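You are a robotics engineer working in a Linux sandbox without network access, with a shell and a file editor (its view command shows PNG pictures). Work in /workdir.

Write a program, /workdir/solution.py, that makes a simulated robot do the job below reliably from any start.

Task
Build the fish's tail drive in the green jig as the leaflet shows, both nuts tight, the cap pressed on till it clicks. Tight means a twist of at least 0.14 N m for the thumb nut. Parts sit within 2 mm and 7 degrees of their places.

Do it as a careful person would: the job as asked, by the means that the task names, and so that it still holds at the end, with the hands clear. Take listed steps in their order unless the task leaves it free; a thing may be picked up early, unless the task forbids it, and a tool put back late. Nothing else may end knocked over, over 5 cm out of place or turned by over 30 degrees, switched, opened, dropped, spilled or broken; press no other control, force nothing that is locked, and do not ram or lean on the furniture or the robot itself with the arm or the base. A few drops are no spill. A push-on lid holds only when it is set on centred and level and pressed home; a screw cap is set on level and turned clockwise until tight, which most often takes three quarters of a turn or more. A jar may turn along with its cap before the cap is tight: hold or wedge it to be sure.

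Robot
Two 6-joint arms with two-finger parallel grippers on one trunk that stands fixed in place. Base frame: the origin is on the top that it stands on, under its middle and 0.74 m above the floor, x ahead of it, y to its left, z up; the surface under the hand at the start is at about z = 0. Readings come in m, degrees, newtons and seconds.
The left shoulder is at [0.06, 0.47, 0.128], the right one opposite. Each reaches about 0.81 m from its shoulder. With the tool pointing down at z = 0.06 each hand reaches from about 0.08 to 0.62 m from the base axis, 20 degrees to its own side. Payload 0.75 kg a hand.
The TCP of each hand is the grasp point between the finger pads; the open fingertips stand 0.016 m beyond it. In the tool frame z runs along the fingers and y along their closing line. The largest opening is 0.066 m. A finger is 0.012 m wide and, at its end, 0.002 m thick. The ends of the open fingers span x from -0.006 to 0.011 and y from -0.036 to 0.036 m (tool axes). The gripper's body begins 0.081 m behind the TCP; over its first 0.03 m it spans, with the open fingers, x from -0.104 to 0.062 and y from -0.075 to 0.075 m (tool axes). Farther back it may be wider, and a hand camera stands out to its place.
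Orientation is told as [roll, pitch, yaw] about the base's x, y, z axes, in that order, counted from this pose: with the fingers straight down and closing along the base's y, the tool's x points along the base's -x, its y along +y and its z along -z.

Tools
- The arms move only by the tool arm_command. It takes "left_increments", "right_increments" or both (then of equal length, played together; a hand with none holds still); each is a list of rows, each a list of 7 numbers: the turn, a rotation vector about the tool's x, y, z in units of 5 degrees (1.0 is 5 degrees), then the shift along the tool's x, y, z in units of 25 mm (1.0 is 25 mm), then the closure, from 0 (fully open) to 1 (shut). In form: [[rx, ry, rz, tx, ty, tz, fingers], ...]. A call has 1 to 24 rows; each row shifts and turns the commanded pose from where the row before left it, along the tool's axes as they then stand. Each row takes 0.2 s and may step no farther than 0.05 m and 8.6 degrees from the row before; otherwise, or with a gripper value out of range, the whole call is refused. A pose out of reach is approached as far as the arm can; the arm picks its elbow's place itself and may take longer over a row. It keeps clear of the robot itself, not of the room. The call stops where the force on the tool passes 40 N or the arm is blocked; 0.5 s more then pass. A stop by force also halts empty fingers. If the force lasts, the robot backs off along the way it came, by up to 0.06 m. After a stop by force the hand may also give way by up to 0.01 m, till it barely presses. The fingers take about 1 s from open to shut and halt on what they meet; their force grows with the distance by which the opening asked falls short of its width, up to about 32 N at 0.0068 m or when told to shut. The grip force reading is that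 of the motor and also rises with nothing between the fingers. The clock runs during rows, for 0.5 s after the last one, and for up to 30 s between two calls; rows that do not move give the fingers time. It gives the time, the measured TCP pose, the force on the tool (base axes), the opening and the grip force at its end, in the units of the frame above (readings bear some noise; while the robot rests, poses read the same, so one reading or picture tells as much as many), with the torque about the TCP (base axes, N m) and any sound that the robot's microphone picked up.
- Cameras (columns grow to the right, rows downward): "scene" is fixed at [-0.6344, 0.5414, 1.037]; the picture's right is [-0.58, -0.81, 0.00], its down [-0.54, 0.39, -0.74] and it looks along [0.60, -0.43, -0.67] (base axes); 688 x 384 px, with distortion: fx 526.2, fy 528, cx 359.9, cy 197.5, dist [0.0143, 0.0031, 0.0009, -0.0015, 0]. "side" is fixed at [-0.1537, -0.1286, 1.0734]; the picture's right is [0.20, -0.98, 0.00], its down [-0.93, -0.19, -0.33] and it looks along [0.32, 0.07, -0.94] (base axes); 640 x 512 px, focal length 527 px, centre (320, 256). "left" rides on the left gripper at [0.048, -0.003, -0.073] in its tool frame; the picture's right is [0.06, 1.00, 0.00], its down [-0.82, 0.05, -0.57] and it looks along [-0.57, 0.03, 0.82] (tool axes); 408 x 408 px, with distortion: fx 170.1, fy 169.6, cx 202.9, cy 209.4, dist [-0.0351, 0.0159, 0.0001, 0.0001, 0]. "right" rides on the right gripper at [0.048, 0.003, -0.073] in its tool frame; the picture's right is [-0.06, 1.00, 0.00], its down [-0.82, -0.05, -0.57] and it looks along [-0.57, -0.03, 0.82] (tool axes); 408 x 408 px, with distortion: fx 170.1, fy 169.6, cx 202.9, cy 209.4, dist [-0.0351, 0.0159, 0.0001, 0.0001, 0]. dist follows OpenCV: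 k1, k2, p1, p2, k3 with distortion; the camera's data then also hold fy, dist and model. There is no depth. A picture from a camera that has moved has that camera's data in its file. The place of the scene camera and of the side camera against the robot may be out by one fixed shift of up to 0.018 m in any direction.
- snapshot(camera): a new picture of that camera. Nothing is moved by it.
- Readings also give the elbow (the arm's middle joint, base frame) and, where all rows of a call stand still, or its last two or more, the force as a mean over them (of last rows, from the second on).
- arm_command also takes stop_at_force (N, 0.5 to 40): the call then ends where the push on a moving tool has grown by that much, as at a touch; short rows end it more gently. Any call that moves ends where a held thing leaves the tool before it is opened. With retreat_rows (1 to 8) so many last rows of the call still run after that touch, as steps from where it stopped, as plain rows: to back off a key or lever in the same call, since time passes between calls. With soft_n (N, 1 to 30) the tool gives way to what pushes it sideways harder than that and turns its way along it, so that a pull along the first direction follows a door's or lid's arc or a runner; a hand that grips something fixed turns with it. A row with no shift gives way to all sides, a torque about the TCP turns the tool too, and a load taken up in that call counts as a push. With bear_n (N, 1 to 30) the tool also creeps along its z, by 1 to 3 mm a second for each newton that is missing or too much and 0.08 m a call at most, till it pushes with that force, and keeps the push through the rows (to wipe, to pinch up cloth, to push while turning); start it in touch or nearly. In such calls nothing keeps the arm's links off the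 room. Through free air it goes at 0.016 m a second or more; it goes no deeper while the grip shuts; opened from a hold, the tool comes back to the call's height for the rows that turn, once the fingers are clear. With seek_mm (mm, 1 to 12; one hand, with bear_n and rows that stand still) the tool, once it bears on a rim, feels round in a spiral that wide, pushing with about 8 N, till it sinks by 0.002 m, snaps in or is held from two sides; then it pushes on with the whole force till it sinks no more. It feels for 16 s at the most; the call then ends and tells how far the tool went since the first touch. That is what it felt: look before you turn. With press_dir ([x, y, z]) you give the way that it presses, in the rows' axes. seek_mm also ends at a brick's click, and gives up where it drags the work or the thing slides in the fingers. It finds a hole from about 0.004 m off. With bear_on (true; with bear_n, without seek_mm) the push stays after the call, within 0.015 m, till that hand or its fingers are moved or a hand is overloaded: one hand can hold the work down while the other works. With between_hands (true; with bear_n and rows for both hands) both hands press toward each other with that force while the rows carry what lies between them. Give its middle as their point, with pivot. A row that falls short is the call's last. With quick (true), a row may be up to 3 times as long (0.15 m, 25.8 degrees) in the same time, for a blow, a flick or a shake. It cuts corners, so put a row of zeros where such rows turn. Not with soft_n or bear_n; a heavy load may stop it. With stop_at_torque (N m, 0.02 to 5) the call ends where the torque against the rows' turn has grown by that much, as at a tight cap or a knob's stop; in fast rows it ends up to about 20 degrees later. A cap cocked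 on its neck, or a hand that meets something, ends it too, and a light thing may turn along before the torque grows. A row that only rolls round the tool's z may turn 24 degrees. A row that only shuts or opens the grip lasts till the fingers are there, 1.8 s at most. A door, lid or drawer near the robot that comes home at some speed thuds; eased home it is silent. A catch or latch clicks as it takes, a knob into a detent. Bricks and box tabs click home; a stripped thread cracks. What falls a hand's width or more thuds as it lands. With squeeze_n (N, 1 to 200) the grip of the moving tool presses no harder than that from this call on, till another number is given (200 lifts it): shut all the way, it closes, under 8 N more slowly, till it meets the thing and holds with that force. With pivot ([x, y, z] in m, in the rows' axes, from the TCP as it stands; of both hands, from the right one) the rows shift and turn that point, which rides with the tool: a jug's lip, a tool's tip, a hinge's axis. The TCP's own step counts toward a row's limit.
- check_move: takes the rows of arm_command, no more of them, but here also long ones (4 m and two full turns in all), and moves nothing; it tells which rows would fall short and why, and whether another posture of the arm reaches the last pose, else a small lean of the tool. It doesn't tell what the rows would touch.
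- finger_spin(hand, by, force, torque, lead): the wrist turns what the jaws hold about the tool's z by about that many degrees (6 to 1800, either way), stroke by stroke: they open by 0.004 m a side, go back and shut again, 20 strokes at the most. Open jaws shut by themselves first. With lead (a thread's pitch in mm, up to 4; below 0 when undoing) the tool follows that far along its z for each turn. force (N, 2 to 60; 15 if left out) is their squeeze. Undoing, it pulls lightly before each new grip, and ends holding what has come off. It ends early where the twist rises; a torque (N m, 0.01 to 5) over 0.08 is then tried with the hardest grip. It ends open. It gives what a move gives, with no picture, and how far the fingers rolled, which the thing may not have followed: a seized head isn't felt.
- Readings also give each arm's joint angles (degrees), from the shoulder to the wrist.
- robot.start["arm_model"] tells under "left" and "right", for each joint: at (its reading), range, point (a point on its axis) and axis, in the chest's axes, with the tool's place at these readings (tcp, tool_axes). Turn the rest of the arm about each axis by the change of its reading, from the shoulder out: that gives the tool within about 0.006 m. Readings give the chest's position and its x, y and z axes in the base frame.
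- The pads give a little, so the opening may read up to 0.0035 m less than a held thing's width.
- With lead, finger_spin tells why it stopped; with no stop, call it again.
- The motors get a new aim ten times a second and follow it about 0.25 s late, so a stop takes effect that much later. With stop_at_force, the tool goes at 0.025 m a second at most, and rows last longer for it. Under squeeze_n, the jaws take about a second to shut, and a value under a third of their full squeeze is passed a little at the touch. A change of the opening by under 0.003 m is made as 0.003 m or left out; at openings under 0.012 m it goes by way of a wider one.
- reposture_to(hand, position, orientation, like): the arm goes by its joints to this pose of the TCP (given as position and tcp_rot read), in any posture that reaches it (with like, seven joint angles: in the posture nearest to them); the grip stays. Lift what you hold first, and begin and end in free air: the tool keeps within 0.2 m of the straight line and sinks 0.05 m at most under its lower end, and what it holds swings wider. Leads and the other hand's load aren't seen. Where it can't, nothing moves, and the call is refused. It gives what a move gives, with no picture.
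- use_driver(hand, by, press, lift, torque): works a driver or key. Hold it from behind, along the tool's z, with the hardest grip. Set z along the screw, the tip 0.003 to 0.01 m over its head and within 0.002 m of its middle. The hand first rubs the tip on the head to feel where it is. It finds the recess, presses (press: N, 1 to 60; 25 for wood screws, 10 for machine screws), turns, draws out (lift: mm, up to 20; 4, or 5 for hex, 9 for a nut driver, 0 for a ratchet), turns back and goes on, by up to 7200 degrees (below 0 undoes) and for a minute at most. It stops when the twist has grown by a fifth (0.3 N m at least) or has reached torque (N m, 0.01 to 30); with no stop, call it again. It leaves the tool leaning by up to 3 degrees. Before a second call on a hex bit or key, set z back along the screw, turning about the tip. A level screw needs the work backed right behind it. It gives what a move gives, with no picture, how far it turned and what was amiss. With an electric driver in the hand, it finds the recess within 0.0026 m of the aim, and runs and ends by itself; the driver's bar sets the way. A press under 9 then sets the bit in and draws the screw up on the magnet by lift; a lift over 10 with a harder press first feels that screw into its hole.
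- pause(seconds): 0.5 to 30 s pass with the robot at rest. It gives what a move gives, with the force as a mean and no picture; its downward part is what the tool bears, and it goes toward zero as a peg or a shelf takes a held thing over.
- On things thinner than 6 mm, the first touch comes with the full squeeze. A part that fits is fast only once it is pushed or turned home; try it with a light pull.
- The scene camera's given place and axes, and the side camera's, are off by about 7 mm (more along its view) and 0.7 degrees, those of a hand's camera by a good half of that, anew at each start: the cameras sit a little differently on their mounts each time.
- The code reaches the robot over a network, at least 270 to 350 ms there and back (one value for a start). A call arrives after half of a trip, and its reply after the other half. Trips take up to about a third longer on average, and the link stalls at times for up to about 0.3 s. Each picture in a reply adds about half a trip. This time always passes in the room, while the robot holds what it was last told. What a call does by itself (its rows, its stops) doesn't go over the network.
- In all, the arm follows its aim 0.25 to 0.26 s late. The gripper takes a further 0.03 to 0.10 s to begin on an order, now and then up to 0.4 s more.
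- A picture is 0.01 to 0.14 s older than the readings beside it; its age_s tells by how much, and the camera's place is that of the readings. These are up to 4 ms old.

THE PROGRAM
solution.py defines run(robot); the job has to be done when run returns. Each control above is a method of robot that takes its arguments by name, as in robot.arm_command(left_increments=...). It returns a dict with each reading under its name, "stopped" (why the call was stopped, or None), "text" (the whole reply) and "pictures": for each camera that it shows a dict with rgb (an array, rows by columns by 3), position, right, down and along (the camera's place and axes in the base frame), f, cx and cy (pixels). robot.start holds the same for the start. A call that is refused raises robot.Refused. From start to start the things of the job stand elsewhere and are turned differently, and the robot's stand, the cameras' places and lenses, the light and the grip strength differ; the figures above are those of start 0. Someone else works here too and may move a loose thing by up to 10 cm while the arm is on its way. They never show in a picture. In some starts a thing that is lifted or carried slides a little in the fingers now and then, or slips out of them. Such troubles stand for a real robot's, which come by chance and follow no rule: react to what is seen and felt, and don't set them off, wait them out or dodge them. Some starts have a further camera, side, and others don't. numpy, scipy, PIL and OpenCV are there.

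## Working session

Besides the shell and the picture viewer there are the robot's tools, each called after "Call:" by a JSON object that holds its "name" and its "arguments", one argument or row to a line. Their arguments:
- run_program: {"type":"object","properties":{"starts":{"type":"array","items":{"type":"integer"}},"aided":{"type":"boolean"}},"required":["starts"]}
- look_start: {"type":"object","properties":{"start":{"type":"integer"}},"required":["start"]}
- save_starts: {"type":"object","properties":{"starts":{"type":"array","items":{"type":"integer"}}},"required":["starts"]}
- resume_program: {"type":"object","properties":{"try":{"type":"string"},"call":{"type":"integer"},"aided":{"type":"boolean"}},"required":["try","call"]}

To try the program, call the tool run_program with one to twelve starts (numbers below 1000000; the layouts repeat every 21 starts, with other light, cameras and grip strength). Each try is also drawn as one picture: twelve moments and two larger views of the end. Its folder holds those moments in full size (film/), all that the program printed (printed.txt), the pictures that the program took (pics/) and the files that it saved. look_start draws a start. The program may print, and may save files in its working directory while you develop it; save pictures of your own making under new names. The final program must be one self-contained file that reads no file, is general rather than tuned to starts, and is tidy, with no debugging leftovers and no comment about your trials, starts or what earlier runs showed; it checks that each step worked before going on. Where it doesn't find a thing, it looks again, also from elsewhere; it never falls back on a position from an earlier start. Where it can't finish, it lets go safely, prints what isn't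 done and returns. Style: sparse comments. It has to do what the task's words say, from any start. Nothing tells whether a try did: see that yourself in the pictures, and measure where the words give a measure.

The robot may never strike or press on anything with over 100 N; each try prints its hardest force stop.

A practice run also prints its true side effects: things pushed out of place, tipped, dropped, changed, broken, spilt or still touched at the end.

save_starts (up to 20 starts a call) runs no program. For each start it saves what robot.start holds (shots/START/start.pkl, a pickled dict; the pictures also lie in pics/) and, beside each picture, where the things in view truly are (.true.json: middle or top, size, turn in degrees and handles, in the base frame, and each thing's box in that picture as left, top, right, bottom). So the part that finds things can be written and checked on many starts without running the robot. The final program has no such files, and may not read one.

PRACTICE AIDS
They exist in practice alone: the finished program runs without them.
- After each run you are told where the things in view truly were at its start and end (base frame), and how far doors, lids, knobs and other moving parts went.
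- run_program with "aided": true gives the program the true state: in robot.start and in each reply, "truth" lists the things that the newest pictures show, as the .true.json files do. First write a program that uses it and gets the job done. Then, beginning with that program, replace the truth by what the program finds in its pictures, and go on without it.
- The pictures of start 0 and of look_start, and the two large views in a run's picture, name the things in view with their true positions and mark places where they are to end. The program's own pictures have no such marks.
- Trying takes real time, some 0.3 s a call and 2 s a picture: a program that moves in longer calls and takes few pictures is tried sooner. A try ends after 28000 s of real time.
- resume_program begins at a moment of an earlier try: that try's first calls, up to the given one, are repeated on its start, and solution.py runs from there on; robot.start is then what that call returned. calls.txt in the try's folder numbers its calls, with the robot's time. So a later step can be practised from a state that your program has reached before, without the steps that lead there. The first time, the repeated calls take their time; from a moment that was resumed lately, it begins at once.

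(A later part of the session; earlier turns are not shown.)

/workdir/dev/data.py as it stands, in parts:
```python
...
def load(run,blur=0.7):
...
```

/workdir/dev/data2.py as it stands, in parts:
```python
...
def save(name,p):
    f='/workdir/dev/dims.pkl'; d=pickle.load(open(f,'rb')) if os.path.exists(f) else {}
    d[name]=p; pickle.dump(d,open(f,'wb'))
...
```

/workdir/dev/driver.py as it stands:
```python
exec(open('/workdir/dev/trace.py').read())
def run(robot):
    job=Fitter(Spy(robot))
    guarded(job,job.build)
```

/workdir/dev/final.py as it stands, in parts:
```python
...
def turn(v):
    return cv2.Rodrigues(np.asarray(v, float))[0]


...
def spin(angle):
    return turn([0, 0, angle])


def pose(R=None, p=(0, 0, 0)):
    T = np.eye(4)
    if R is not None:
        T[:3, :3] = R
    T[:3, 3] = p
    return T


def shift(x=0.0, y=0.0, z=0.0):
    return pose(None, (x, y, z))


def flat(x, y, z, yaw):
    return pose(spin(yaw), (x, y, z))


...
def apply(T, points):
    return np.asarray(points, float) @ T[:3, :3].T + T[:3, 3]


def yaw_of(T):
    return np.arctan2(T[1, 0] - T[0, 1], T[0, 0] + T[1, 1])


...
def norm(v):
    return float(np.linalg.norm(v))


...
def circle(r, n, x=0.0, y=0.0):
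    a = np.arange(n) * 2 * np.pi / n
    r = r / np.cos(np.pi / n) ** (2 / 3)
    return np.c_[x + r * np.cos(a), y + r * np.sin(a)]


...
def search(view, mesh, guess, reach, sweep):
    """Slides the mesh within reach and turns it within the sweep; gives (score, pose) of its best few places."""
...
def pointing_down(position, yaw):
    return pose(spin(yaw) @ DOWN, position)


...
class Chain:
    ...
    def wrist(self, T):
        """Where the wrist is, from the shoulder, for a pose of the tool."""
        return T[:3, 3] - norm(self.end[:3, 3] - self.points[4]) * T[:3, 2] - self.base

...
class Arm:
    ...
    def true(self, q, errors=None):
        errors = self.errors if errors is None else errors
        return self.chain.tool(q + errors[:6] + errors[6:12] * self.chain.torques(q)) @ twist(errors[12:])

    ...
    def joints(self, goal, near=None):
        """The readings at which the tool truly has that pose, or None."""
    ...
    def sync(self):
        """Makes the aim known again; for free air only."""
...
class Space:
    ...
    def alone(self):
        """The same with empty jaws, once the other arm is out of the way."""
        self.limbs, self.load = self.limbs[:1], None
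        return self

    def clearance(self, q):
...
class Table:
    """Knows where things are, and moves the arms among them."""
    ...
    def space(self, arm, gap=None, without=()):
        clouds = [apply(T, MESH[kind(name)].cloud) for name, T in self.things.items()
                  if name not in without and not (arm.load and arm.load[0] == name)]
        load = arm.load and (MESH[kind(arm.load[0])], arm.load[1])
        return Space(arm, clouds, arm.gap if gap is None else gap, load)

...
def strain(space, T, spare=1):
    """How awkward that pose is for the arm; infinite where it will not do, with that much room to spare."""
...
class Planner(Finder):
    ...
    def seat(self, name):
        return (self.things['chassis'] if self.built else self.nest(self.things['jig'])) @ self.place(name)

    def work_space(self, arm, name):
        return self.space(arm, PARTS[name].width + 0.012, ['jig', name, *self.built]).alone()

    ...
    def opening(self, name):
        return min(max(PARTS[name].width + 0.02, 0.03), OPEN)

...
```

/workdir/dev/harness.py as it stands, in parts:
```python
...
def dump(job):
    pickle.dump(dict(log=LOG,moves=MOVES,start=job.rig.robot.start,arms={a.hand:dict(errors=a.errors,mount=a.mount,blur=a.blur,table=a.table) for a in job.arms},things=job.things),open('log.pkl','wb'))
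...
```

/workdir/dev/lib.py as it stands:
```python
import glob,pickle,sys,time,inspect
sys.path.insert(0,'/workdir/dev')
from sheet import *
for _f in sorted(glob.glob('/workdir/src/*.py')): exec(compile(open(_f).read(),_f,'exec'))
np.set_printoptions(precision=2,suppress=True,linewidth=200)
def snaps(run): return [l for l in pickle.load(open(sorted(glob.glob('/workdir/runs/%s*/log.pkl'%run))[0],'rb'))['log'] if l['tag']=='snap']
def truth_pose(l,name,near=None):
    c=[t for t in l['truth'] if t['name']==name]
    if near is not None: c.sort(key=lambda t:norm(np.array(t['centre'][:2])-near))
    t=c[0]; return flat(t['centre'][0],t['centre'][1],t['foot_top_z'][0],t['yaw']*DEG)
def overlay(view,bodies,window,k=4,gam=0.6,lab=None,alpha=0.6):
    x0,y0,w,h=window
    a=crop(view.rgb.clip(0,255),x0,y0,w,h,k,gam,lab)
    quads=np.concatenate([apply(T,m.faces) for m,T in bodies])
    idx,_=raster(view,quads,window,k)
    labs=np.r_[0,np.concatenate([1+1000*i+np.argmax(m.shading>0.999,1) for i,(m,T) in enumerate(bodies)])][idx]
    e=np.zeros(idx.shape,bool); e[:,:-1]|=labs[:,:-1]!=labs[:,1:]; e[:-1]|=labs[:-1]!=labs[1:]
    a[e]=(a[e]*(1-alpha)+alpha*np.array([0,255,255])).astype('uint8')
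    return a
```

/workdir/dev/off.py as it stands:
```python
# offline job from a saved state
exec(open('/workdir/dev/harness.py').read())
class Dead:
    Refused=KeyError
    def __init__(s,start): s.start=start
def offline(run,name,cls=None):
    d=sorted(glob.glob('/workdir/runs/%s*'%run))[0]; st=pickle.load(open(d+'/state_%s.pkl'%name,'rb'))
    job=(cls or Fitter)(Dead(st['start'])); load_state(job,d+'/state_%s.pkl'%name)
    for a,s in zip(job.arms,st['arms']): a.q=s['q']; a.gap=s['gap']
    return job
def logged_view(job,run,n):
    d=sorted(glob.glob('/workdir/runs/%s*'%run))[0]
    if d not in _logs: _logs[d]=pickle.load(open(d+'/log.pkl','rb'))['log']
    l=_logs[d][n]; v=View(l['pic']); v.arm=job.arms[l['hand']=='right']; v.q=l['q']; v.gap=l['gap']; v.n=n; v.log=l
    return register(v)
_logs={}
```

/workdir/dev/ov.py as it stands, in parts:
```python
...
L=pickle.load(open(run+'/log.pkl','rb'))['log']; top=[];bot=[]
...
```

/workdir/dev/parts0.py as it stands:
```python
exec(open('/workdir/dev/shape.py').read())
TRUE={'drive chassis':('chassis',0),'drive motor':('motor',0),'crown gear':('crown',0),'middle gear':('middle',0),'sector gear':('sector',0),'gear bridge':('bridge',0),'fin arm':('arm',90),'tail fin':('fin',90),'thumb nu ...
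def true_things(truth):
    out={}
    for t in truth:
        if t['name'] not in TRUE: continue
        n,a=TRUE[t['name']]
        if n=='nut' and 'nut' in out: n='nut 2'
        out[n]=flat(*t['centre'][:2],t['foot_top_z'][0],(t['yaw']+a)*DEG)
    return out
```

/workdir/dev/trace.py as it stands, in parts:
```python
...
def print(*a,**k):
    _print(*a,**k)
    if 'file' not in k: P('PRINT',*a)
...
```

```bash
cd /workdir; export OMP_NUM_THREADS=1 OPENBLAS_NUM_THREADS=1; cat > dev/mv.py <<'E'
# python dev/mv.py run state from to
exec(open('/workdir/dev/off.py').read())
import sys
np.set_printoptions(precision=1,suppress=True,linewidth=200)
run,st,a,b=sys.argv[1:5]
job=offline(run,st); L=pickle.load(open('/workdir/runs/%s/log.pkl'%run,'rb'))
for m in L['moves']:
    if int(a)<=m['call']<=int(b):
        arm=job.arms[m['hand']=='right']
        T=arm.true(m['q']); A=arm.true(m['aims'][-1]-arm.lag(m['aims'][-1],0))
        print(m['call'],m['hand'][0],len(m['aims']),'tip',apply(T,[0,0,TIP])*1e3,'aim',apply(A,[0,0,TIP])*1e3,'q',m['q']/DEG,'dq',(m['aims'][-1]-m['q'])/DEG,'F',m['force'])
E
python dev/mv.py 059_start223 middle 171 188; echo;  python dev/mv.py 059_start216 crown 117 131; cat dev/ov.py
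```

```text
171 l 8 tip [169.6 -63.   50.2] aim [169.2 -62.   50.9] q [79.8 36.5 67.6 -3.9 69.4  2.1] dq [ 0.  -1.4 -0.2  0.   0.  -0.1] F [ 1.6 -9.6  0.5]
173 l 8 tip [170.  -60.7  44.9] aim [169.9 -62.3  45.2] q [79.4 36.4 68.7 -3.2 68.5  1.5] dq [ 0.1 -1.  -0.7 -0.2 -0.1  0.1] F [-1.6  7.5 -2.1]
174 l 7 tip [170.9 -62.9  49.9] aim [169.9 -62.3  49.2] q [79.4 36.4 67.7 -3.3 69.2  1.7] dq [ 0.1 -1.3 -0.1 -0.1 -0.2 -0.1] F [-0.3 -1.9 -1.1]
175 l 8 tip [169.5 -61.8  44.3] aim [169.9 -62.3  45.2] q [79.6 36.7 68.3 -3.5 68.6  1.7] dq [-0.1 -1.3 -0.4  0.1 -0.2 -0.1] F [-0.6  4.  -1.5]
176 l 10 tip [169.7 -63.   40.6] aim [169.9 -62.3  38.7] q [79.5 37.2 68.2 -3.3 68.2  1.7] dq [-0.  -1.4  0.4 -0.1 -0.8 -0.1] F [ 1.2 -6.   3.2]
178 l 8 tip [170.  -63.1  32.2] aim [169.9 -62.8  29.2] q [79.5 37.4 69.5 -3.3 66.3  1.8] dq [ 0.  -0.9 -0.2 -0.  -0.3 -0.2] F [ 0.5 -0.3 -3.6]
180 l 19 tip [170.4 -63.5  37. ] aim [170.1 -62.8  28.2] q [79.6 35.7 71.8 -3.7 63.7  2.3] dq [-0.  -0.3 -0.3  0.1 -0.4 -0. ] F [-0.4  0.4 -0.5]
182 l 19 tip [171.  -64.1  39.3] aim [170.8 -63.5  31. ] q [80.  35.4 72.  -5.  63.4  8.3] dq [ 0.  -0.4 -0.2 -0.1 -0.5 -0. ] F [ 0.7 -3.1  1.8]
184 l 19 tip [172.1 -65.8  43.6] aim [170.7 -62.2  33.4] q [80.2 33.9 74.1 -5.8 60.6  8.8] dq [ 0.  -0.4  0.2  0.1 -0.2 -0. ] F [ 0.6 -5.2 -0.3]
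186 l 2 tip [172.1 -66.1  43.9] aim [170.7 -62.2  33.4] q [80.2 33.8 74.2 -5.7 60.3  8.7] dq [ 0.1 -0.3  0.1  0.   0.   0. ] F [ 0.2 -2.4 -0.7]
187 l 11 tip [172.8 -68.9  83.1] aim [172.1 -66.2  74. ] q [80.2 31.5 70.6 -5.8 65.1  8.5] dq [-0.  -0.5  0.1  0.2 -0.1 -0.1] F [ 0.7 -8.2  0.6]

117 l 2 tip [133.4  58.9  67.9] aim [133.3  58.6  68. ] q [79.9 16.6 96.2 -1.3 68.  78.1] dq [ 0.  -0.9 -0.4  0.  -0.1 -0. ] F [ 1.  -1.3 -1. ]
118 l 20 tip [184.  409.5 143. ] aim [183.8 409.  143.2] q [ 26.4 -42.6 138.3  -1.7  85.1 -69.2] dq [ 0.1 -0.2 -0.5  0.1  0.1 -0.2] F [ 1.  -2.1  0.4]
119 l 8 tip [196.3 403.1  67.7] aim [197.6 404.3  68. ] q [ 43.9 -26.3 145.8 -14.7  71.4 -48. ] dq [-0.2  0.  -0.7 -0.3  0.2 -0.2] F [-1.3  2.  -0.2]
120 l 9 tip [196.6 403.9  44.3] aim [197.6 404.3  29.4] q [ 43.6 -22.8 148.6 -15.3  65.3 -46.5] dq [ 0.   2.6  1.  -0.9 -4.   1.2] F [ 0.  -1.2  4.4]
121 l 8 tip [195.6 405.3  65.5] aim [196.6 403.9  68. ] q [ 43.6 -25.9 146.1 -14.8  71.3 -47.9] dq [-0.  -0.7 -0.8  0.1  0.3 -0.2] F [ 1.4  0.6 -2.1]
123 l 2 tip [195.8 405.4  65.6] aim [195.6 405.3  65.5] q [ 43.6 -25.9 146.1 -14.8  71.3 -48. ] dq [ 0.1 -0.3 -0.4  0.  -0.   0.1] F [-2.4  1.5  0.1]
124 l 7 tip [198.2 403.   78.4] aim [197.6 404.2  78. ] q [ 35.7 -31.7 145.7  -8.9  70.7 -58.8] dq [-0.1 -0.3 -0.3 -0.1  0.1 -0.2] F [ 1.4 -1.7  0.3]
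125 l 10 tip [197.7 403.7  47.2] aim [197.6 404.2  29.2] q [ 35.5 -27.7 150.   -9.3  62.6 -57.7] dq [ 0.1  2.7  1.7 -0.6 -5.1  0.8] F [ 0.4 -1.5  3.4]
126 l 8 tip [195.9 405.5  75.5] aim [197.7 403.7  78. ] q [ 35.7 -31.7 146.4  -9.1  70.6 -58.7] dq [-0.2 -0.3 -1.   0.3  0.2 -0.2] F [-3.   1.3 -1.4]
128 l 2 tip [196.  405.3  75.7] aim [195.9 405.5  75.5] q [ 35.6 -31.7 146.3  -9.   70.6 -58.8] dq [ 0.1 -0.2 -0.4 -0.1 -0.   0. ] F [-1.7  1.6 -1.5]
129 l 8 tip [197.9 403.5  68.9] aim [197.6 404.4  68. ] q [ 50.  -20.9 143.8 -19.1  75.3 -39.9] dq [ 0.1  0.1 -0.4 -0.1  0.1  0. ] F [-1.6  2.3  1.1]
130 l 9 tip [198.2 403.4  33. ] aim [197.6 404.4  29.6] q [ 50.  -15.1 147.6 -20.3  66.1 -36.7] dq [ 0.1  0.6 -0.2 -0.2 -0.5  0.2] F [ 0.1 -2.   5.1]
131 l 9 tip [197.4 405.6  65.7] aim [198.2 403.4  68.3] q [ 49.9 -20.3 144.2 -19.3  74.9 -40. ] dq [ 0.1 -0.9 -0.8  0.2  0.2  0.2] F [ 1.6 -3.6 -0.3]
import sys,glob,cv2,numpy as np,pickle
# ov.py run x0 y0 w h k n... : raw crop (top) and overlay (bottom)
run=sorted(glob.glob('/workdir/runs/%s*'%sys.argv[1]))[0]; x0,y0,w,h=map(int,sys.argv[2:6]); k=float(sys.argv[6]); ns=list(map(int,sys.argv[7:]))
exec(open('/workdir/dev/lib.py').read())
L=pickle.load(open(run+'/log.pkl','rb'))['log']; top=[];bot=[]
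for n in ns:
    a=crop(View(L[n]['pic']).rgb.clip(0,255),x0,y0,w,h,k,0.6,n); top.append(a)
    o=cv2.imread(run+'/ov_%03d.jpg'%n)
    bot.append(np.zeros_like(a) if o is None else cv2.resize(o[2*y0:2*(y0+h),2*x0:2*(x0+w)],a.shape[1::-1],interpolation=cv2.INTER_CUBIC))
cv2.imwrite('/workdir/v/a.jpg',np.vstack([np.hstack(top),np.hstack(bot)]))
```

```bash
cd /workdir; export OMP_NUM_THREADS=1 OPENBLAS_NUM_THREADS=1; cat > dev/why.py <<'E'
# python dev/why.py run state part
exec(open('/workdir/dev/off.py').read())
import sys
np.set_printoptions(precision=1,suppress=True,linewidth=200)
run,st,name=sys.argv[1:4]; name=name.replace('_',' ')
job=offline(run,st); part=PARTS[name]; T=job.things[name]
print(name,T[:3,3]*1e3,yaw_of(T)/DEG,'seat',job.seat(name)[:3,3]*1e3,yaw_of(job.seat(name))/DEG)
def info(space,G):
    ch=space.arm.chain; w=ch.wrist(G); q=space.arm.joints(G)
    s='slack %.0f/%.0f out %.0f'%((ch.span-norm(w))*1e3,(ch.span-norm(w+.07*UP))*1e3,norm(w[:2])*1e3)
    if q is None: return s+' noIK'
    h=space.arm.joints(shift(z=.05)@G,q)
    return s+' q %s clear %.1f %s strain %.1f'%((q/DEG).round(),space.clearance(q)*1e3,h is not None and round(space.clearance(h)*1e3,1),strain(space,G))
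for arm in job.arms:
    here=job.space(arm,job.opening(name),[name,SUPPORTS.get(name)]).alone(); there=job.work_space(arm,name)
    for lean in map(float,sys.argv[4:] or [0,16,-16]):
        for yaw in (0,180):
            hold=part.hold(yaw*DEG,lean*DEG)
            print(arm.hand,'lean',lean,'yaw',yaw,'PICK',info(here,T@hold))
            for a in np.arange(0,359*DEG,max(part.alike,np.pi)): print('       SEAT',info(there,job.seat(name)@flat(0,0,0,a)@hold))
print(job.arms[0].chain.limits/DEG,[a.errors[:6]/DEG for a in job.arms])
E
python dev/why.py 059_start218 pressed fin | grep -v ^right | head -20;  python dev/why.py 059_start229 sector bridge 0 | tail -8;  python dev/why.py 059_start228 sector bridge 0 | tail -8; python dev/why.py 059_start216 crown motor 0 16 32 -16| head -17
```

```text
fin [-26. 268.  12.] 78.0 seat [131.8 -84.8  55.5] -1.3722935815307822
left lean 0.0 yaw 0 PICK slack 320/270 out 216 q [ 113.  -24.  135.    2.   67. -168.] clear 68.8 113.6 strain inf
       SEAT slack 0/-30 out 560 noIK
       SEAT slack 1/-29 out 559 noIK
left lean 0.0 yaw 180 PICK slack 315/265 out 223 q [112. -22. 134.   2.  67.  12.] clear 94.3 118.7 strain 0.1
       SEAT slack 1/-29 out 559 noIK
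       SEAT slack 0/-30 out 560 noIK
left lean 16.0 yaw 0 PICK slack 366/310 out 158 q [ 117.  -36.  145.   -3.   54. -161.] clear 27.6 75.1 strain inf
       SEAT slack -8/-37 out 572 noIK
       SEAT slack 9/-20 out 553 q [ 88.  46.  32. -15. 100. -95.] clear 8.4 False strain inf
left lean 16.0 yaw 180 PICK slack 272/230 out 281 q [110. -10. 125.   4.  80.   9.] clear 120.5 116.8 strain 0.1
       SEAT slack 9/-20 out 553 q [ 88.  46.  32. -15. 100. -95.] clear 8.4 False strain inf
       SEAT slack -8/-37 out 572 noIK
left lean -16.0 yaw 0 PICK slack 277/233 out 275 q [ 110.  -12.  126.    4.   81. -171.] clear 110.5 136.4 strain inf
       SEAT slack 8/-21 out 554 q [ 88.  47.  31. -15. 101.  84.] clear 14.5 False strain inf
       SEAT slack -7/-36 out 571 noIK
left lean -16.0 yaw 180 PICK slack 361/305 out 165 q [116. -34. 144.  -3.  54.  18.] clear 71.5 92.9 strain 0.8
       SEAT slack -7/-36 out 571 noIK
       SEAT slack 8/-21 out 554 q [ 88.  47.  31. -15. 101.  84.] clear 14.5 False strain inf
       SEAT slack 151/111 out 392 q [79.  8. 94. -0. 77. 83.] clear 76.4 76.4 strain 0.3
left lean 0.0 yaw 180 PICK slack -47/-61 out 645 noIK
       SEAT slack 64/44 out 527 q [ 79.  39.  65.   1.  75. 168.] clear 62.4 62.5 strain inf
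right lean 0.0 yaw 0 PICK slack 287/259 out 302 q [ 93.   4. 127.  -2.  49.   7.] clear 42.9 43.0 strain 0.2
       SEAT slack 159/134 out 429 q [ 76.  20.  96.  -1.  63. 169.] clear 64.9 65.0 strain inf
right lean 0.0 yaw 180 PICK slack 294/265 out 296 noIK
       SEAT slack 153/128 out 435 q [ 77.  22.  94.  -2.  64. -11.] clear 62.4 62.4 strain 0.2
[[-175. -104.    2. -175. -105. -175.]
 [ 175.   70.  178.  175.  126.  175.]] [array([ 0.1,  0. ,  0. , -0.5,  1.1,  1.3]), array([-0.3, -0.3,  0.8,  1.5, -0. , -3.3])]
left lean 0.0 yaw 180 PICK slack -49/-64 out 648 noIK
       SEAT slack 113/90 out 477 q [ 76.  29.  83.   3.  68. 168.] clear 50.4 59.5 strain inf
right lean 0.0 yaw 0 PICK slack 291/262 out 299 q [ 90.   3. 128.  -3.  47.  -8.] clear 49.9 51.7 strain 0.2
       SEAT slack 111/89 out 478 q [ 79.  29.  82.  -2.  67. 168.] clear 51.4 59.5 strain inf
right lean 0.0 yaw 180 PICK slack 297/268 out 293 q [ 89.   1. 130.  -2.  47. 171.] clear 49.8 76.6 strain inf
       SEAT slack 105/83 out 485 q [ 79.  30.  79.  -3.  69. -11.] clear 51.6 59.2 strain 0.2
[[-175. -104.    2. -175. -105. -175.]
 [ 175.   70.  178.  175.  126.  175.]] [array([ 1.3,  0.4,  0.1, -3.4,  0.4, -0.5]), array([-1. ,  0.1,  0.5,  2.6,  1.4, -0.3])]
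motor [197.5 402.6   0. ] -95.99999999999999 seat [163.1  88.9  14. ] -89.9248555646709
left lean 0.0 yaw 0 PICK slack 428/384 out 153 q [ 26. -23. 157.  -2.  47. -72.] clear 1.5 1.5 strain inf
       SEAT slack 199/176 out 393 q [ 75.  17. 106.  -2.  57. -16.] clear 73.8 79.6 strain 0.2
left lean 0.0 yaw 180 PICK slack 430/386 out 150 q [ 23. -23. 157.  -1.  47. 105.] clear 1.8 1.8 strain inf
       SEAT slack 205/182 out 387 q [ 75.  16. 108.  -1.  57. 163.] clear 67.8 84.4 strain inf
left lean 16.0 yaw 0 PICK slack 407/369 out 181 q [ 44. -14. 153. -18.  54. -43.] clear 11.1 14.1 strain 1.1
       SEAT slack 145/125 out 451 q [ 77.  27.  92.  -5.  78. -13.] clear 65.5 65.5 strain 0.2
left lean 16.0 yaw 180 PICK slack 439/396 out 145 q [ -0. -23. 159.  21.  48.  67.] clear 0.0 0.0 strain inf
       SEAT slack 262/236 out 330 q [ 72.   8. 122.   7.  36. 154.] clear 58.1 94.2 strain 0.5
left lean 32.0 yaw 0 PICK slack 379/352 out 219 q [ 55.  -2. 147. -25.  64. -27.] clear 14.0 30.3 strain 0.4
       SEAT slack 97/82 out 504 q [ 78.  39.  76.  -8.  97. -12.] clear 57.8 56.6 strain 0.3
left lean 32.0 yaw 180 PICK slack 436/401 out 160 q [-20. -13. 158.  34.  56.  37.] clear 0.0 0.0 strain inf
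       SEAT slack 318/293 out 279 q [ 68.   4. 134.  44.  17. 116.] clear 49.2 84.6 strain 0.3
left lean -16.0 yaw 0 PICK slack 439/395 out 144 q [   3.  -23.  159.   20.   48. -110.] clear 0.0 0.0 strain inf
       SEAT slack 256/230 out 336 q [ 72.   9. 120.   7.  37. -25.] clear 66.1 98.5 strain 0.2
left lean -16.0 yaw 180 PICK slack 409/371 out 177 q [ 42. -16. 153. -18.  54. 135.] clear 9.0 13.5 strain 1.7
       SEAT slack 151/131 out 444 q [ 77.  26.  94.  -5.  77. 167.] clear 67.6 67.8 strain inf
```

```bash
cd /workdir; ls -d runs/*start{110,111,116,152,173,195,26,27,32} 2>/dev/null; for d in runs/*start{110,111,116,152,173,195}; do echo $d; grep -h "plan motor\|NO REACH\|out of reach" $d/trace.txt 2>/dev/null | head -5 | cut -c1-200; done; grep -rh "short" runs/*/printed.txt | cut -c1-400 | sort | uniq -c | sort -rn | head -5
```

```text
runs/047_start110
runs/047_start111
runs/048_start116
runs/051_start152
runs/052_start152
runs/054_start152
runs/055_start173
runs/056_start195
runs/047_start110
runs/047_start111
runs/048_start116
runs/051_start152
runs/052_start152
[124] plan motor cost 2.0 left yaw 0 lean 24
[132] plan motor cost 2.1 left yaw 0 lean 24
runs/054_start152
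runs/055_start173
[120] plan motor cost 1.1 left yaw 0 lean 0
runs/056_start195
      1 STOP right [0.3, -0.03, 0.3] ['row 6 (row 6: joint 5 at its end (1 is at the shoulder); short by 0.025 m and 0.0 degrees)']
      1 7 right hand would fall short: row 7 (row 7: the arm would meet the robot's body; short by 0.046 m and 0.0 degrees; no clear posture reaches the last pose from here)
      1 6 right hand would fall short: row 6 (row 6: the arm would meet the robot's body; short by 0.05 m and 0.0 degrees; no clear posture reaches the last pose from here)
      1 5 right hand would fall short: row 5 (row 5: the arm would meet the robot's body; short by 0.064 m and 0.0 degrees; no clear posture reaches the last pose from here)
      1 180 32 clear 20 out 201 q [-17.  -5. 150.  32.  61.  36.] strain 0.1 left hand would fall short: row 2 (row 2: the arm would meet the robot's body; short by 0.013 m and 0.0 degrees; no clear posture reaches the last pose from here; it does with the tool turned by [-8.0, 11.0, -6.0] degrees about the base axes)
```

```bash
cd /workdir; cat > solution.py <<'E'
exec(open('/workdir/dev/harness.py').read())
def run(robot):
    job=Table(robot); arm=job.arms[0]; arm.sync()
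    job.space(arm).go(pointing_down(arm.chain.base+[0.25,0,0.05],0))
    rnd=np.random.default_rng(1); out=[]
    while len(out)<900:
        r=rnd.uniform(.115,.19); az=rnd.uniform(-100,30)*DEG; z=rnd.choice([.003,.003,.03])
        yaw=rnd.uniform(-180,180)*DEG; lean=rnd.uniform(-45,45)*DEG
        tip=np.r_[arm.chain.base[:2]+r*np.array([np.cos(az),np.sin(az)]),z]
        T=pose(spin(yaw)@DOWN@turn([0,lean,0]),tip)@shift(0,0,-TIP)
        q=arm.joints(T)
        if q is None or norm(arm.chain.wrist(T)[:2])<.14 or norm(arm.chain.wrist(T)[:2])>.26: continue
        far=arm.joints(shift(.08*np.cos(az),.08*np.sin(az),.04)@T)
        if far is None or abs(far[5]-q[5])>2: continue
        rows=arm.rows([arm.q+(far-arm.q)*k/3 for k in (1,2,3)]+[q])
        try: text=robot.check_move(left_increments=rows)['text']
        except robot.Refused as e: text='REFUSED '+str(e)
        out.append(dict(T=T,q=q,r=r,az=az,z=z,yaw=yaw,lean=lean,text=text))
    pickle.dump(dict(out=out,start=robot.start),open('scan.pkl','wb'))
E
```

```text
(no output)
```

Call:
{"name": "run_program", "arguments": {
  "starts": [216],
  "aided": true
}}

```text
start 216: the program ran to its end; ended at 342 s after 902 calls; force stops 0; side effects: none; picture: runs/060_start216/film.png
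truly, at the start (base frame, m): drive chassis middle [0.279, 0.104, 0.024], turned -50.0 degrees; drive motor middle [0.197, 0.405, 0.008], turned -97.0 degrees; crown gear middle [0.27, 0.239, 0.008], turned 151.0 degrees; middle gear middle [0.1, 0.183, 0.008], turned -54.0 degrees; sector gear middle [0.275, -0.021, 0.017], turned 50.0 degrees; gear bridge middle [0.093, -0.124, 0.015], turned -69.0 degrees; fin arm middle [0.101, -0.297, 0.011], turned 6.0 degrees; tail fin middle [0.21, -0.261, 0.095], turned 7.0 degrees; thumb nut middle [0.018, -0.16, 0.008], turned -25.0 degrees; thumb nut middle [0.058, -0.284, 0.008], turned -6.0 degrees; shaft cap middle [0.267, -0.136, 0.007], turned -153.0 degrees; leaflet middle [0.494, 0.012, 0.133], turned -98.0 degrees; fin stand middle [0.21, -0.261, 0.012], turned -83.0 degrees; bridge rest middle [0.094, -0.126, 0.006], turned -69.0 degrees
truly, at the end (base frame, m): drive chassis middle [0.279, 0.104, 0.024], turned -50.0 degrees; drive motor middle [0.197, 0.405, 0.008], turned -97.0 degrees; crown gear middle [0.27, 0.239, 0.008], turned 151.0 degrees; middle gear middle [0.1, 0.183, 0.008], turned -54.0 degrees; sector gear middle [0.275, -0.021, 0.017], turned 50.0 degrees; gear bridge middle [0.093, -0.124, 0.015], turned -69.0 degrees; fin arm middle [0.101, -0.297, 0.011], turned 6.0 degrees; tail fin middle [0.21, -0.261, 0.095], turned 7.0 degrees; thumb nut middle [0.018, -0.16, 0.008], turned -25.0 degrees; thumb nut middle [0.058, -0.284, 0.008], turned -6.0 degrees; shaft cap middle [0.267, -0.136, 0.007], turned -153.0 degrees; fin stand middle [0.21, -0.261, 0.012], turned -83.0 degrees; leaflet middle [0.494, 0.012, 0.133], turned -98.0 degrees; bridge rest middle [0.094, -0.126, 0.006],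 turned -69.0 degrees
```

```bash
cd /workdir; export OMP_NUM_THREADS=1 OPENBLAS_NUM_THREADS=1; cp dev/driver.py solution.py; cat > dev/scan1.py <<'E'
exec(open('/workdir/dev/off.py').read())
import re,collections
S=pickle.load(open('runs/060_start216/scan.pkl','rb')); job=Table(Dead(S['start'])); arm=job.arms[0]
print(collections.Counter(re.sub(r'-?[\d.]+','#',o['text'])[:170] for o in S['out']).most_common(6))
sp=job.space(arm,0.066); rows=[]
for o in S['out']:
    m=re.search(r'row 4: ([^;]*); short by ([\d.]+)',o['text']); 
    if 'row 3' in o['text'] or 'row 2' in o['text'] or 'REF' in o['text']: continue
    w=arm.chain.wrist(o['T']); q=o['q']
    rows.append((float(m.group(2)) if m else 0,norm(w[:2]),w[2],sp.clearance(q),o['r'],o['z'],*q/DEG,o['lean']/DEG))
A=np.array(rows); np.save('v/scan.npy',A); print(A.shape,(A[:,0]>0).mean())
import matplotlib; matplotlib.use('Agg'); import matplotlib.pyplot as plt
f,ax=plt.subplots(2,2,figsize=(11,8)); c=np.where(A[:,0]>0,'r','g')
for a,(i,j,n) in zip(ax.flat,[(1,2,'wrist out vs z'),(4,1,'tip r vs wrist out'),(8,10,'elbow vs q4'),(3,1,'clear vs out')]): a.scatter(A[:,i],A[:,j],c=c,s=8); a.set_title(n)
plt.savefig('v/a.png',dpi=80)
E
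python dev/scan1.py
```

```text
[('every row is in reach', 405), ("left hand would fall short: row # (row #: the arm would meet the robot's body; short by # m and # degrees; no clear posture reaches the last pose from here; it does with ", 283), ("left hand would fall short: row # (row #: the arm would meet the robot's body; short by # m and # degrees; no clear posture reaches the last pose from here)", 212)]
(900, 13) 0.55Traceback (most recent call last):
  File "/workdir/dev/scan1.py", line 12, in <module>
    import matplotlib; matplotlib.use('Agg'); import matplotlib.pyplot as plt
    ^^^^^^^^^^^^^^^^^
ModuleNotFoundError: No module named 'matplotlib'
```

```bash
cd /workdir; export OMP_NUM_THREADS=1 OPENBLAS_NUM_THREADS=1; cat > dev/scan2.py <<'E'
exec(open('/workdir/dev/off.py').read())
import re,collections
S=pickle.load(open('runs/060_start216/scan.pkl','rb')); job=Table(Dead(S['start'])); arm=job.arms[0]; ch=arm.chain
O=S['out']; bad=np.array(['short' in o['text'] for o in O]); Ts=np.array([o['T'] for o in O]); qs=np.array([o['q'] for o in O])
def best(f):
    o=np.argsort(f); b=bad[o]; err=np.cumsum(~b)+(b.sum()-np.cumsum(b)); k=err.argmin(); return err[k],f[o][k]
res=[]
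for x in np.arange(-.1,.07,.02):
  for s in np.arange(-.02,.26,.02):
    P=np.array([apply(T,[x,0,-s]) for T in Ts])-np.r_[ch.base[:2],0]
    for z0,z1 in ((0,.15),(0,.07),(0,0),(.128,.128)):
        d=np.hypot(np.linalg.norm(P[:,:2],axis=1),P[:,2]-np.clip(P[:,2],z0,z1)); res.append((*best(d),round(x,3),round(s,3),z0,z1))
for r in sorted(res)[:6]: print(r)
sp=job.space(arm,0.066); cl=np.array([sp.clearance(q) for q in qs]); print('clear',best(cl),'elbow',best(-qs[:,2]))
im=np.full((800,1100,3),255,np.uint8)
def sc(k,x,y,t):
    ox,oy=550*(k%2),400*(k//2)
    for a,b,c in zip(x,y,bad): cv2.circle(im,(int(ox+30+500*(a-x.min())/np.ptp(x)),int(oy+380-350*(b-y.min())/np.ptp(y))),2,(0,0,255) if c else (0,160,0),-1)
    cv2.putText(im,'%s x %.3f..%.3f y %.3f..%.3f'%(t,x.min(),x.max(),y.min(),y.max()),(ox+20,oy+18),0,.45,(0,0,0))
out=np.array([norm(ch.wrist(T)[:2]) for T in Ts]); r=np.array([o['r'] for o in O])
sc(0,r,out,'tip r/wrist out'); sc(1,cl,out,'clear/out'); sc(2,qs[:,5],qs[:,2],'q5/elbow'); sc(3,qs[:,5],cl,'q5/clear')
cv2.imwrite('v/a.png',im)
E
python dev/scan2.py
```

```text
(np.int64(136), np.float64(0.17668886305821768), np.float64(0.0), np.float64(0.08), 0, 0.07)
(np.int64(140), np.float64(0.18084077204643714), np.float64(0.0), np.float64(0.1), 0, 0.07)
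(np.int64(144), np.float64(0.17186370509900775), np.float64(0.0), np.float64(0.06), 0, 0.07)
(np.int64(145), np.float64(0.22459724911770979), np.float64(0.0), np.float64(0.12), 0, 0)
(np.int64(148), np.float64(0.19140266048784885), np.float64(0.0), np.float64(0.12), 0, 0.07)
(np.int64(149), np.float64(0.17128598132341183), np.float64(0.0), np.float64(0.06), 0, 0.15)
clear (np.int64(155), np.float64(0.01770623035412186)) elbow (np.int64(209), np.float64(-2.6372281677398712))
```

View /workdir/v/a.png

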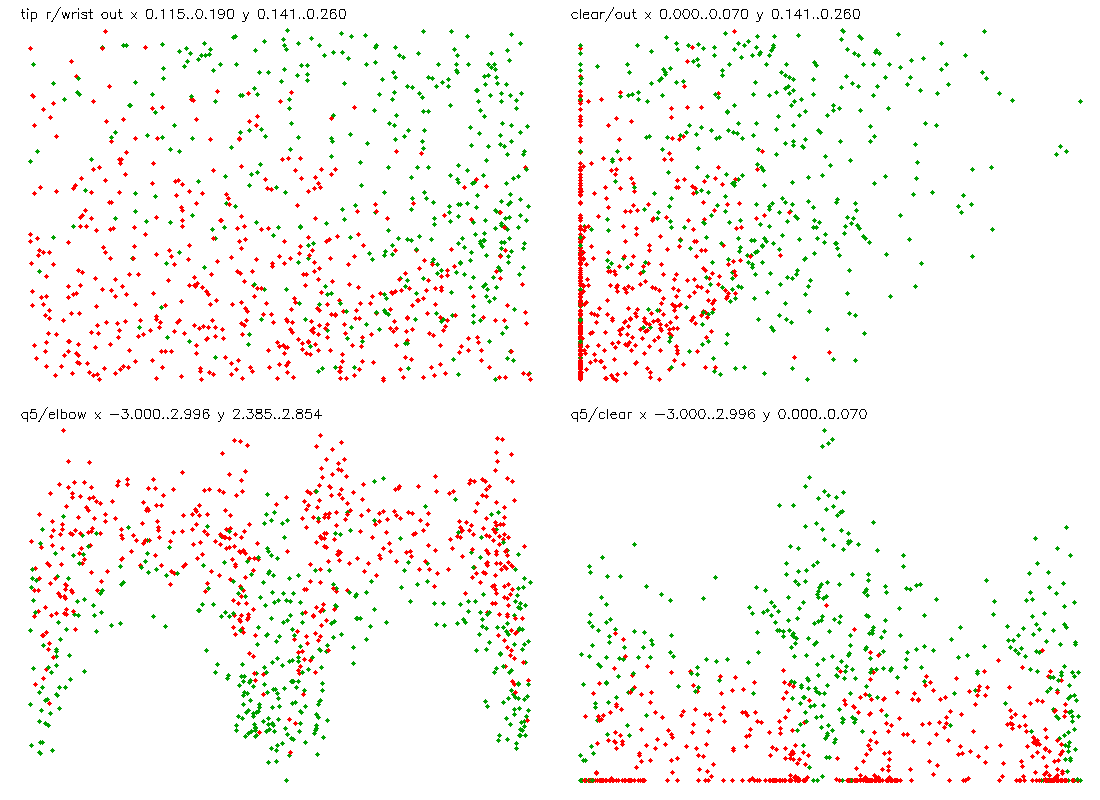

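```bash
cd /workdir; export OMP_NUM_THREADS=1 OPENBLAS_NUM_THREADS=1; python dev/ov.py 059_start223 120 130 170 130 3 51 52; cat src/d_fit.py
```

```text
# ---------------------------------------------------------------- rendering and model fitting

class View:
    """An undistorted picture."""

    def __init__(self, picture, blur=0.7):
        self.f, self.cx, self.cy = (float(picture[k]) for k in ('f', 'cx', 'cy'))
        rgb = np.asarray(picture['rgb'])[:, :, :3].astype(np.float32)
        self.h, self.w = rgb.shape[:2]
        ideal = np.array([[self.f, 0, self.cx], [0, self.f, self.cy], [0, 0, 1]])
        real = ideal.copy()
        real[1, 1] = picture.get('fy', self.f)
        maps = cv2.initUndistortRectifyMap(real, np.asarray(picture.get('dist', np.zeros(5)), float), None,
                                           ideal, (self.w, self.h), cv2.CV_32FC1)
        self.rgb = cv2.remap(rgb, *maps, cv2.INTER_CUBIC, borderMode=cv2.BORDER_REPLICATE)
        axes = np.array([picture['right'], picture['down'], picture['along']], float).T
        u, _, vt = np.linalg.svd(axes)
        self.given = pose(u @ vt, picture['position'])
        self.blur, self.maps = blur, {}

    def project(self, points):
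        points = np.asarray(points, float)
        return points[..., :2] / np.maximum(points[..., 2:], 1e-3) * self.f + [self.cx, self.cy]

    def ray(self, u, v):
        return np.array([(u - self.cx) / self.f, (v - self.cy) / self.f, 1.0])

    def window(self, points, margin):
        points = points[points[:, 2] > 0.01]
        if not len(points):
            return None
        uv = self.project(points)
        x0, y0 = np.maximum(np.floor(uv.min(0) - margin), 0).astype(int)
        x1, y1 = np.minimum(np.ceil(uv.max(0) + margin), [self.w, self.h]).astype(int)
        return (x0, y0, x1 - x0, y1 - y0) if min(x1 - x0, y1 - y0) > 4 else None


def spread(counts):
    owner = np.repeat(np.arange(len(counts)), counts)
    return owner, np.arange(len(owner)) - np.repeat(np.cumsum(counts) - counts, counts)


def raster(view, quads, window, fine):
    """Index of the nearest quad (0 for none, else index + 1) and inverse depth, at `fine` samples a pixel."""
    w, h = int(window[2] * fine), int(window[3] * fine)
    step = 1 / (fine * view.f)
    x0 = (window[0] - 0.5 - view.cx) / view.f + step / 2
    y0 = (window[1] - 0.5 - view.cy) / view.f + step / 2
    normal = np.cross(quads[:, 2] - quads[:, 0], quads[:, 3] - quads[:, 1])
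    offset = (normal * quads[:, 0]).sum(1)
    shown = np.flatnonzero((offset < -1e-13) & (quads[:, :, 2].max(1) > 0.005))
    q, plane = quads[shown], normal[shown] / offset[shown, None]
    rows = (q[:, :, 1] / np.maximum(q[:, :, 2], 1e-6) - y0) / step
    behind = q[:, :, 2].min(1) < 0.001
    top = np.where(behind, 0, np.ceil(rows.min(1)).clip(0, h)).astype(int)
    end = np.where(behind, h, (np.floor(rows.max(1)) + 1).clip(0, h)).astype(int)
    face, row = spread(np.maximum(end - top, 0))
    row += top[face]
    y = y0 + row * step
    edges = np.cross(np.roll(q, -1, 1), q)[face]
    a, rest = edges[:, :, 0], edges[:, :, 1] * y[:, None] + edges[:, :, 2]
    a = np.where(np.abs(a) < 1e-20, 1e-20, a)
    bound = np.where(np.abs(edges).sum(2) > 0, (-rest / a - x0) / step, -1.0)
    left = np.ceil(np.where(a > 0, bound, -1).max(1)).clip(0, w).astype(int)
    right = (np.floor(np.where(a < 0, bound, w).min(1)) + 1).clip(0, w).astype(int)
    counts = np.maximum(right - left, 0)
    near = plane[face, 0] * (x0 + left * step) + plane[face, 1] * y + plane[face, 2]
    start = (np.clip(near * 2 ** 24, 0, 2 ** 40).astype(np.int64) << 14) + shown[face] + 1
    slope = np.clip(plane[face, 0] * step * 2 ** 24, -2 ** 30, 2 ** 30).astype(np.int64) << 14
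    buffer = np.zeros(w * h, np.int64)
    for some in np.array_split(np.arange(len(counts)), counts.sum() // 100000 + 1):
        span, run = spread(counts[some])
        np.maximum.at(buffer, (row[some] * w + left[some])[span] + run, start[some][span] + slope[some][span] * run)
    buffer = buffer.reshape(h, w)
    return (buffer & 0x3FFF).astype(np.int32), (buffer >> 14).astype(np.float32) / 2 ** 24


def smooth(image, sigma):
    if sigma < 0.2:
        return image
    return cv2.GaussianBlur(image, (0, 0), sigma, borderType=cv2.BORDER_REPLICATE).reshape(image.shape)


class Match:
    """Compares the edges of rendered bodies, each a (mesh, pose in the camera), with a picture."""

    def __init__(self, view, bodies, window, scale=1, fine=3):
        self.view, self.bodies, self.scale, self.fine = view, bodies, scale, fine
        x0, y0 = window[:2]
        self.w, self.h = w, h = max(window[2] // scale, 1), max(window[3] // scale, 1)
        self.window = (x0, y0, w * scale, h * scale)
        quads = np.concatenate([apply(T, mesh.faces) for mesh, T in bodies])
        index, self.nearness = raster(view, quads, self.window, fine / scale + 1e-9)
        starts = np.cumsum([1] + [len(mesh.faces) for mesh, _ in bodies])
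        self.alike = np.concatenate([[0]] + [mesh.alike + k for (mesh, _), k in zip(bodies, starts)]).astype(np.int32)
        self.index = self.alike[index]
        self.owner = np.r_[-1, np.repeat(np.arange(len(bodies)), [len(mesh.faces) for mesh, _ in bodies])]
        self.shading = sparse.block_diag([np.zeros((1, 1))] + [m.shading for m, _ in bodies], 'csr', np.float32)
        self.picture = cv2.resize(view.rgb[y0:y0 + h * scale, x0:x0 + w * scale], (w, h),
                                  interpolation=cv2.INTER_AREA)
        self.sigma = np.hypot(view.blur / scale, 0.5)
        self.edges = self.find_edges()
        marks = np.zeros(h * w, np.uint8)
        for edge in self.edges:
            marks[edge[0]] = 1
        self.used = np.flatnonzero(cv2.dilate(marks.reshape(h, w), np.ones((5, 5), np.uint8)))
        self.solve_colours()

    def find_edges(self):
        found = []
        for axis, (dy, dx) in enumerate(((0, 1), (1, 0))):
            rows, cols = self.index.shape
            y, x = np.nonzero(self.index[:rows - dy, :cols - dx] != self.index[dy:, dx:])
            a, b = self.index[y, x], self.index[y + dy, x + dx]
            na, nb = self.nearness[y, x], self.nearness[y + dy, x + dx]
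            owner = self.owner[np.where(na > nb, a, b)]
            u = (x + 0.5 + dx / 2) * self.scale / self.fine + self.window[0] - 0.5
            v = (y + 0.5 + dy / 2) * self.scale / self.fine + self.window[1] - 0.5
            cell = y // self.fine * self.w + x // self.fine
            across = (x + dx) // self.fine + (y + dy) // self.fine * self.w
            found.append((cell, across, a, b, owner, (u - self.view.cx) / self.view.f,
                          (v - self.view.cy) / self.view.f, np.maximum(na, nb), axis))
        return found

    def band_pass(self, image, sigma):
        low = smooth(image, sigma)
        return (low - smooth(low, 1.6)).reshape(self.w * self.h, -1)[self.used]

    def coverage(self):
        n = self.fine
        by_pixel = self.index.reshape(self.h, n, self.w, n).transpose(0, 2, 1, 3).ravel()
        return sparse.csr_matrix((np.full(len(by_pixel), 1 / n ** 2, np.float32), by_pixel,
                                  np.arange(0, len(by_pixel) + 1, n * n)), (self.w * self.h, len(self.owner)))

    def solve_colours(self):
        self.seen = self.band_pass(self.picture, 0.5)
        self.colours = np.zeros((len(self.owner), 3), np.float32)
        self.error, self.weight, self.noise = self.seen, np.ones(len(self.used), np.float32), 1.0
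        terms = (self.coverage() @ self.shading).tocsc()
        present = np.flatnonzero(np.diff(terms.indptr))
        if not len(present) or len(self.used) < 20:
            return
        basis = np.hstack([self.band_pass(terms[:, some].toarray(order='C').reshape(self.h, self.w, -1), self.sigma)
                           for some in np.array_split(present, len(present) // 16 + 1)])
        for _ in range(3):
            weighted = basis.T * self.weight
            solution = np.linalg.solve(weighted @ basis + 0.01 * np.eye(len(present)), weighted @ self.seen)
            self.error = self.seen - basis @ solution.astype(np.float32)
            power = (self.error ** 2).mean(1)
            self.noise = max(float(np.sqrt(np.median(power))) * 1.3, 0.15)
            local = np.zeros(self.h * self.w, np.float32)
            local[self.used] = power
            local = smooth(local.reshape(self.h, self.w), 1.2).ravel()[self.used]
            self.weight = 1 / (1 + local / (2 * self.noise) ** 2)
        self.colours = (self.shading[:, present] @ solution).astype(np.float32)

    def slopes(self, body):
        """Change of the band-passed rendering with a twist of that body in the camera frame."""
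        total = np.zeros((self.h * self.w, 18), np.float32)
        for cell, across, a, b, owner, x, y, near, axis in self.edges:
            k = np.flatnonzero(owner == body)
            x, y, near, zero = x[k], y[k], near[k], np.zeros(len(k))
            flow = ([near, zero, -x * near, -x * y, 1 + x * x, -y] if axis == 0 else
                    [zero, near, -y * near, -1 - y * y, x * y, x])
            jump = (self.colours[a[k]] - self.colours[b[k]]) * (self.view.f / self.scale / self.fine / 2)
            change = (jump[:, :, None] * np.stack(flow, 1)[:, None, :]).reshape(-1, 18).astype(np.float32)
            both = sparse.csc_matrix((np.ones(2 * len(k), np.float32), np.c_[cell[k], across[k]].ravel(),
                                      np.arange(0, 2 * len(k) + 1, 2)), (self.h * self.w, len(k)))
            total += both @ change
        return self.band_pass(total.reshape(self.h, self.w, 18), self.sigma).reshape(-1, 6)

    def gain(self):
        """Edge energy that the rendering explains."""
        return float((self.seen ** 2).sum() - (self.error ** 2).sum())

    def lead(self, other):
        """From 1, if the picture sides with this rendering wherever the two differ, down to -1."""
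        difference = np.zeros((self.h * self.w, 3), np.float32)
        difference[self.used] += self.seen - self.error
        difference[other.used] -= other.seen - other.error
        return (self.gain() - other.gain()) / float((difference ** 2).sum() + 1)

    def share(self, body):
        """Part of the edge energy along that body's edges that the rendering explains."""
        near = np.zeros(self.h * self.w, np.float32)
        for edge in self.edges:
            near[edge[0][edge[4] == body]] = 1
        near = cv2.dilate(near.reshape(self.h, self.w), np.ones((3, 3), np.uint8)).ravel()[self.used]
        return float(1 - (near @ (self.error ** 2).sum(1) + 1) / (near @ (self.seen ** 2).sum(1) + 1))


class Shot:
    """A view and the meshes in it, of which the first few set the window."""

    def __init__(self, view, meshes, framed, limit=None):
        self.view, self.meshes, self.framed, self.limit, self.last = view, meshes, framed, limit, None

    def poses(self, x):
        """The meshes' poses in the camera for these values of the unknowns."""
        raise NotImplementedError

    def match(self, x, scale=1, window=None):
        placed = self.poses(x)
        window = window or self.frame(x, scale)
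        if window is None:
            return None
        fine = 4 if window[2] * window[3] < 12000 * scale ** 2 else 3
        return Match(self.view, list(zip(self.meshes, placed)), window, scale, fine)

    def frame(self, x, scale=1):
        placed = self.poses(x)
        points = np.concatenate([apply(placed[i], self.meshes[i].points) for i in range(self.framed)])
        window = self.view.window(points, 5 * scale + 2)
        if window and self.limit:
            x0, y0 = np.maximum(window[:2], self.limit[:2])
            x1, y1 = np.minimum(np.add(window[:2], window[2:]), np.add(self.limit[:2], self.limit[2:]))
            window = (x0, y0, x1 - x0, y1 - y0) if min(x1 - x0, y1 - y0) > 4 else None
        return window

    def equations(self, x, scale):
        self.last = match = self.match(x, scale)
        if match is None or len(match.used) < 20:
            return 0.0, 0.0
        placed = self.poses(x)
        moved = [self.poses(x + 1e-6 * e) for e in np.eye(len(x))]
        J = np.zeros((3 * len(match.used), len(x)), np.float32)
        for body, T in enumerate(placed):
            D = np.array([m[body] @ inv(T) - np.eye(4) for m in moved]) / 1e-6
            chain = np.stack([D[:, 0, 3], D[:, 1, 3], D[:, 2, 3], D[:, 2, 1], D[:, 0, 2], D[:, 1, 0]])
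            if np.abs(chain).max() > 1e-4:
                J += match.slopes(body) @ chain.astype(np.float32)
        # Neighbouring pixels and the three colours are far from independent.
        weighted = J.T * (np.repeat(match.weight, 3) / (match.noise ** 2 * 40))
        return (weighted @ J).astype(float), (weighted @ match.error.ravel()).astype(float)


def fit(shots, sigma, start=None, scales=(2, 1), rounds=8):
    """Gauss-Newton for unknowns with a prior of zero and the given spread; gives them and their information."""
    sigma = np.asarray(sigma, float)
    prior = np.diag(sigma ** -2.0) if sigma.ndim == 1 else np.linalg.inv(sigma)
    x = np.zeros(len(sigma)) if start is None else np.array(start, float)
    H = np.zeros_like(prior)
    for scale in scales:
        for _ in range(rounds):
            parts = [shot.equations(x, scale) for shot in shots]
            H = sum(p[0] for p in parts) + np.zeros_like(prior)
            step = np.linalg.solve(H + prior, sum(p[1] for p in parts) - prior @ x)
            x = x + 1.2 * step
            if step @ (H + prior) @ step < (0.5 if scale == scales[-1] else 3.0):
                break
    return x, HTraceback (most recent call last):
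  File "/workdir/dev/ov.py", line 5, in <module>
    L=pickle.load(open(run+'/log.pkl','rb'))['log']; top=[];bot=[]
                       ~~~^~~~~~~~~~~
TypeError: unsupported operand type(s) for +: 'function' and 'str'
```

View /workdir/v/a.jpg

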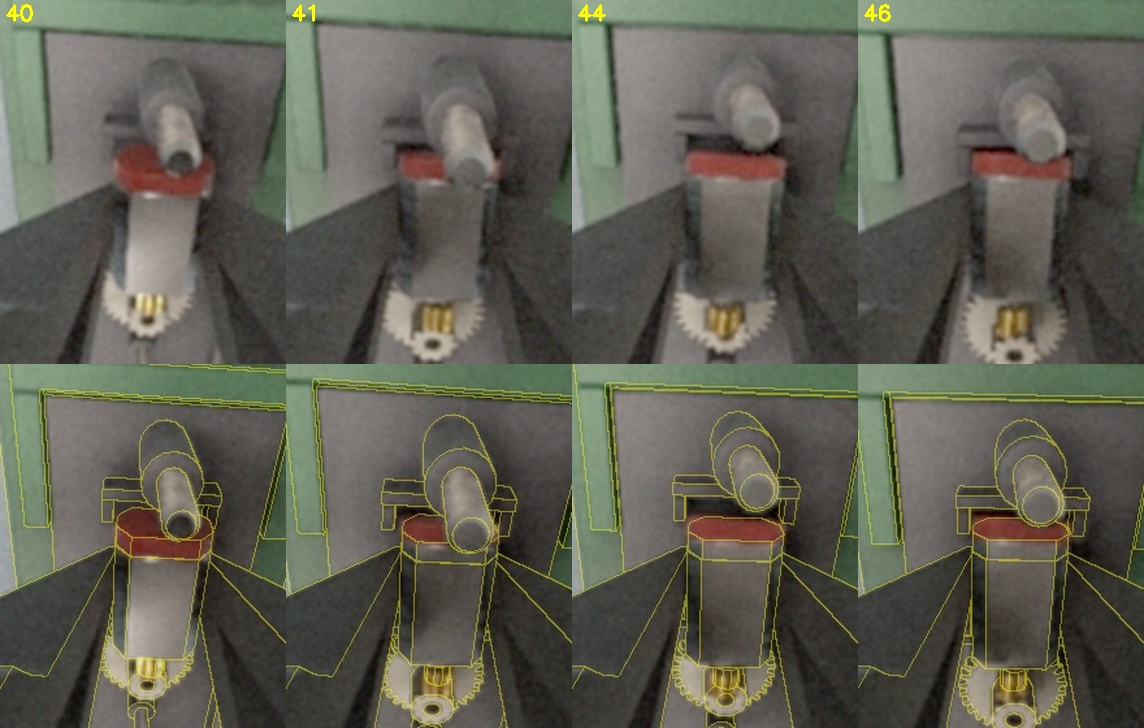

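```bash
cd /workdir; export OMP_NUM_THREADS=1 OPENBLAS_NUM_THREADS=1; sed -i 's/^run=sorted/RUN=sorted/; s/open(run+/open(RUN+/; s/imread(run+/imread(RUN+/' dev/ov.py; sed -i 's/^run,st/RUN,st/; s/offline(run,/offline(RUN,/; s/%run,/%RUN,/' dev/mv.py dev/why.py; python dev/ov.py 059_start223 120 130 170 130 3 51 52
```

```text
(no output)
```

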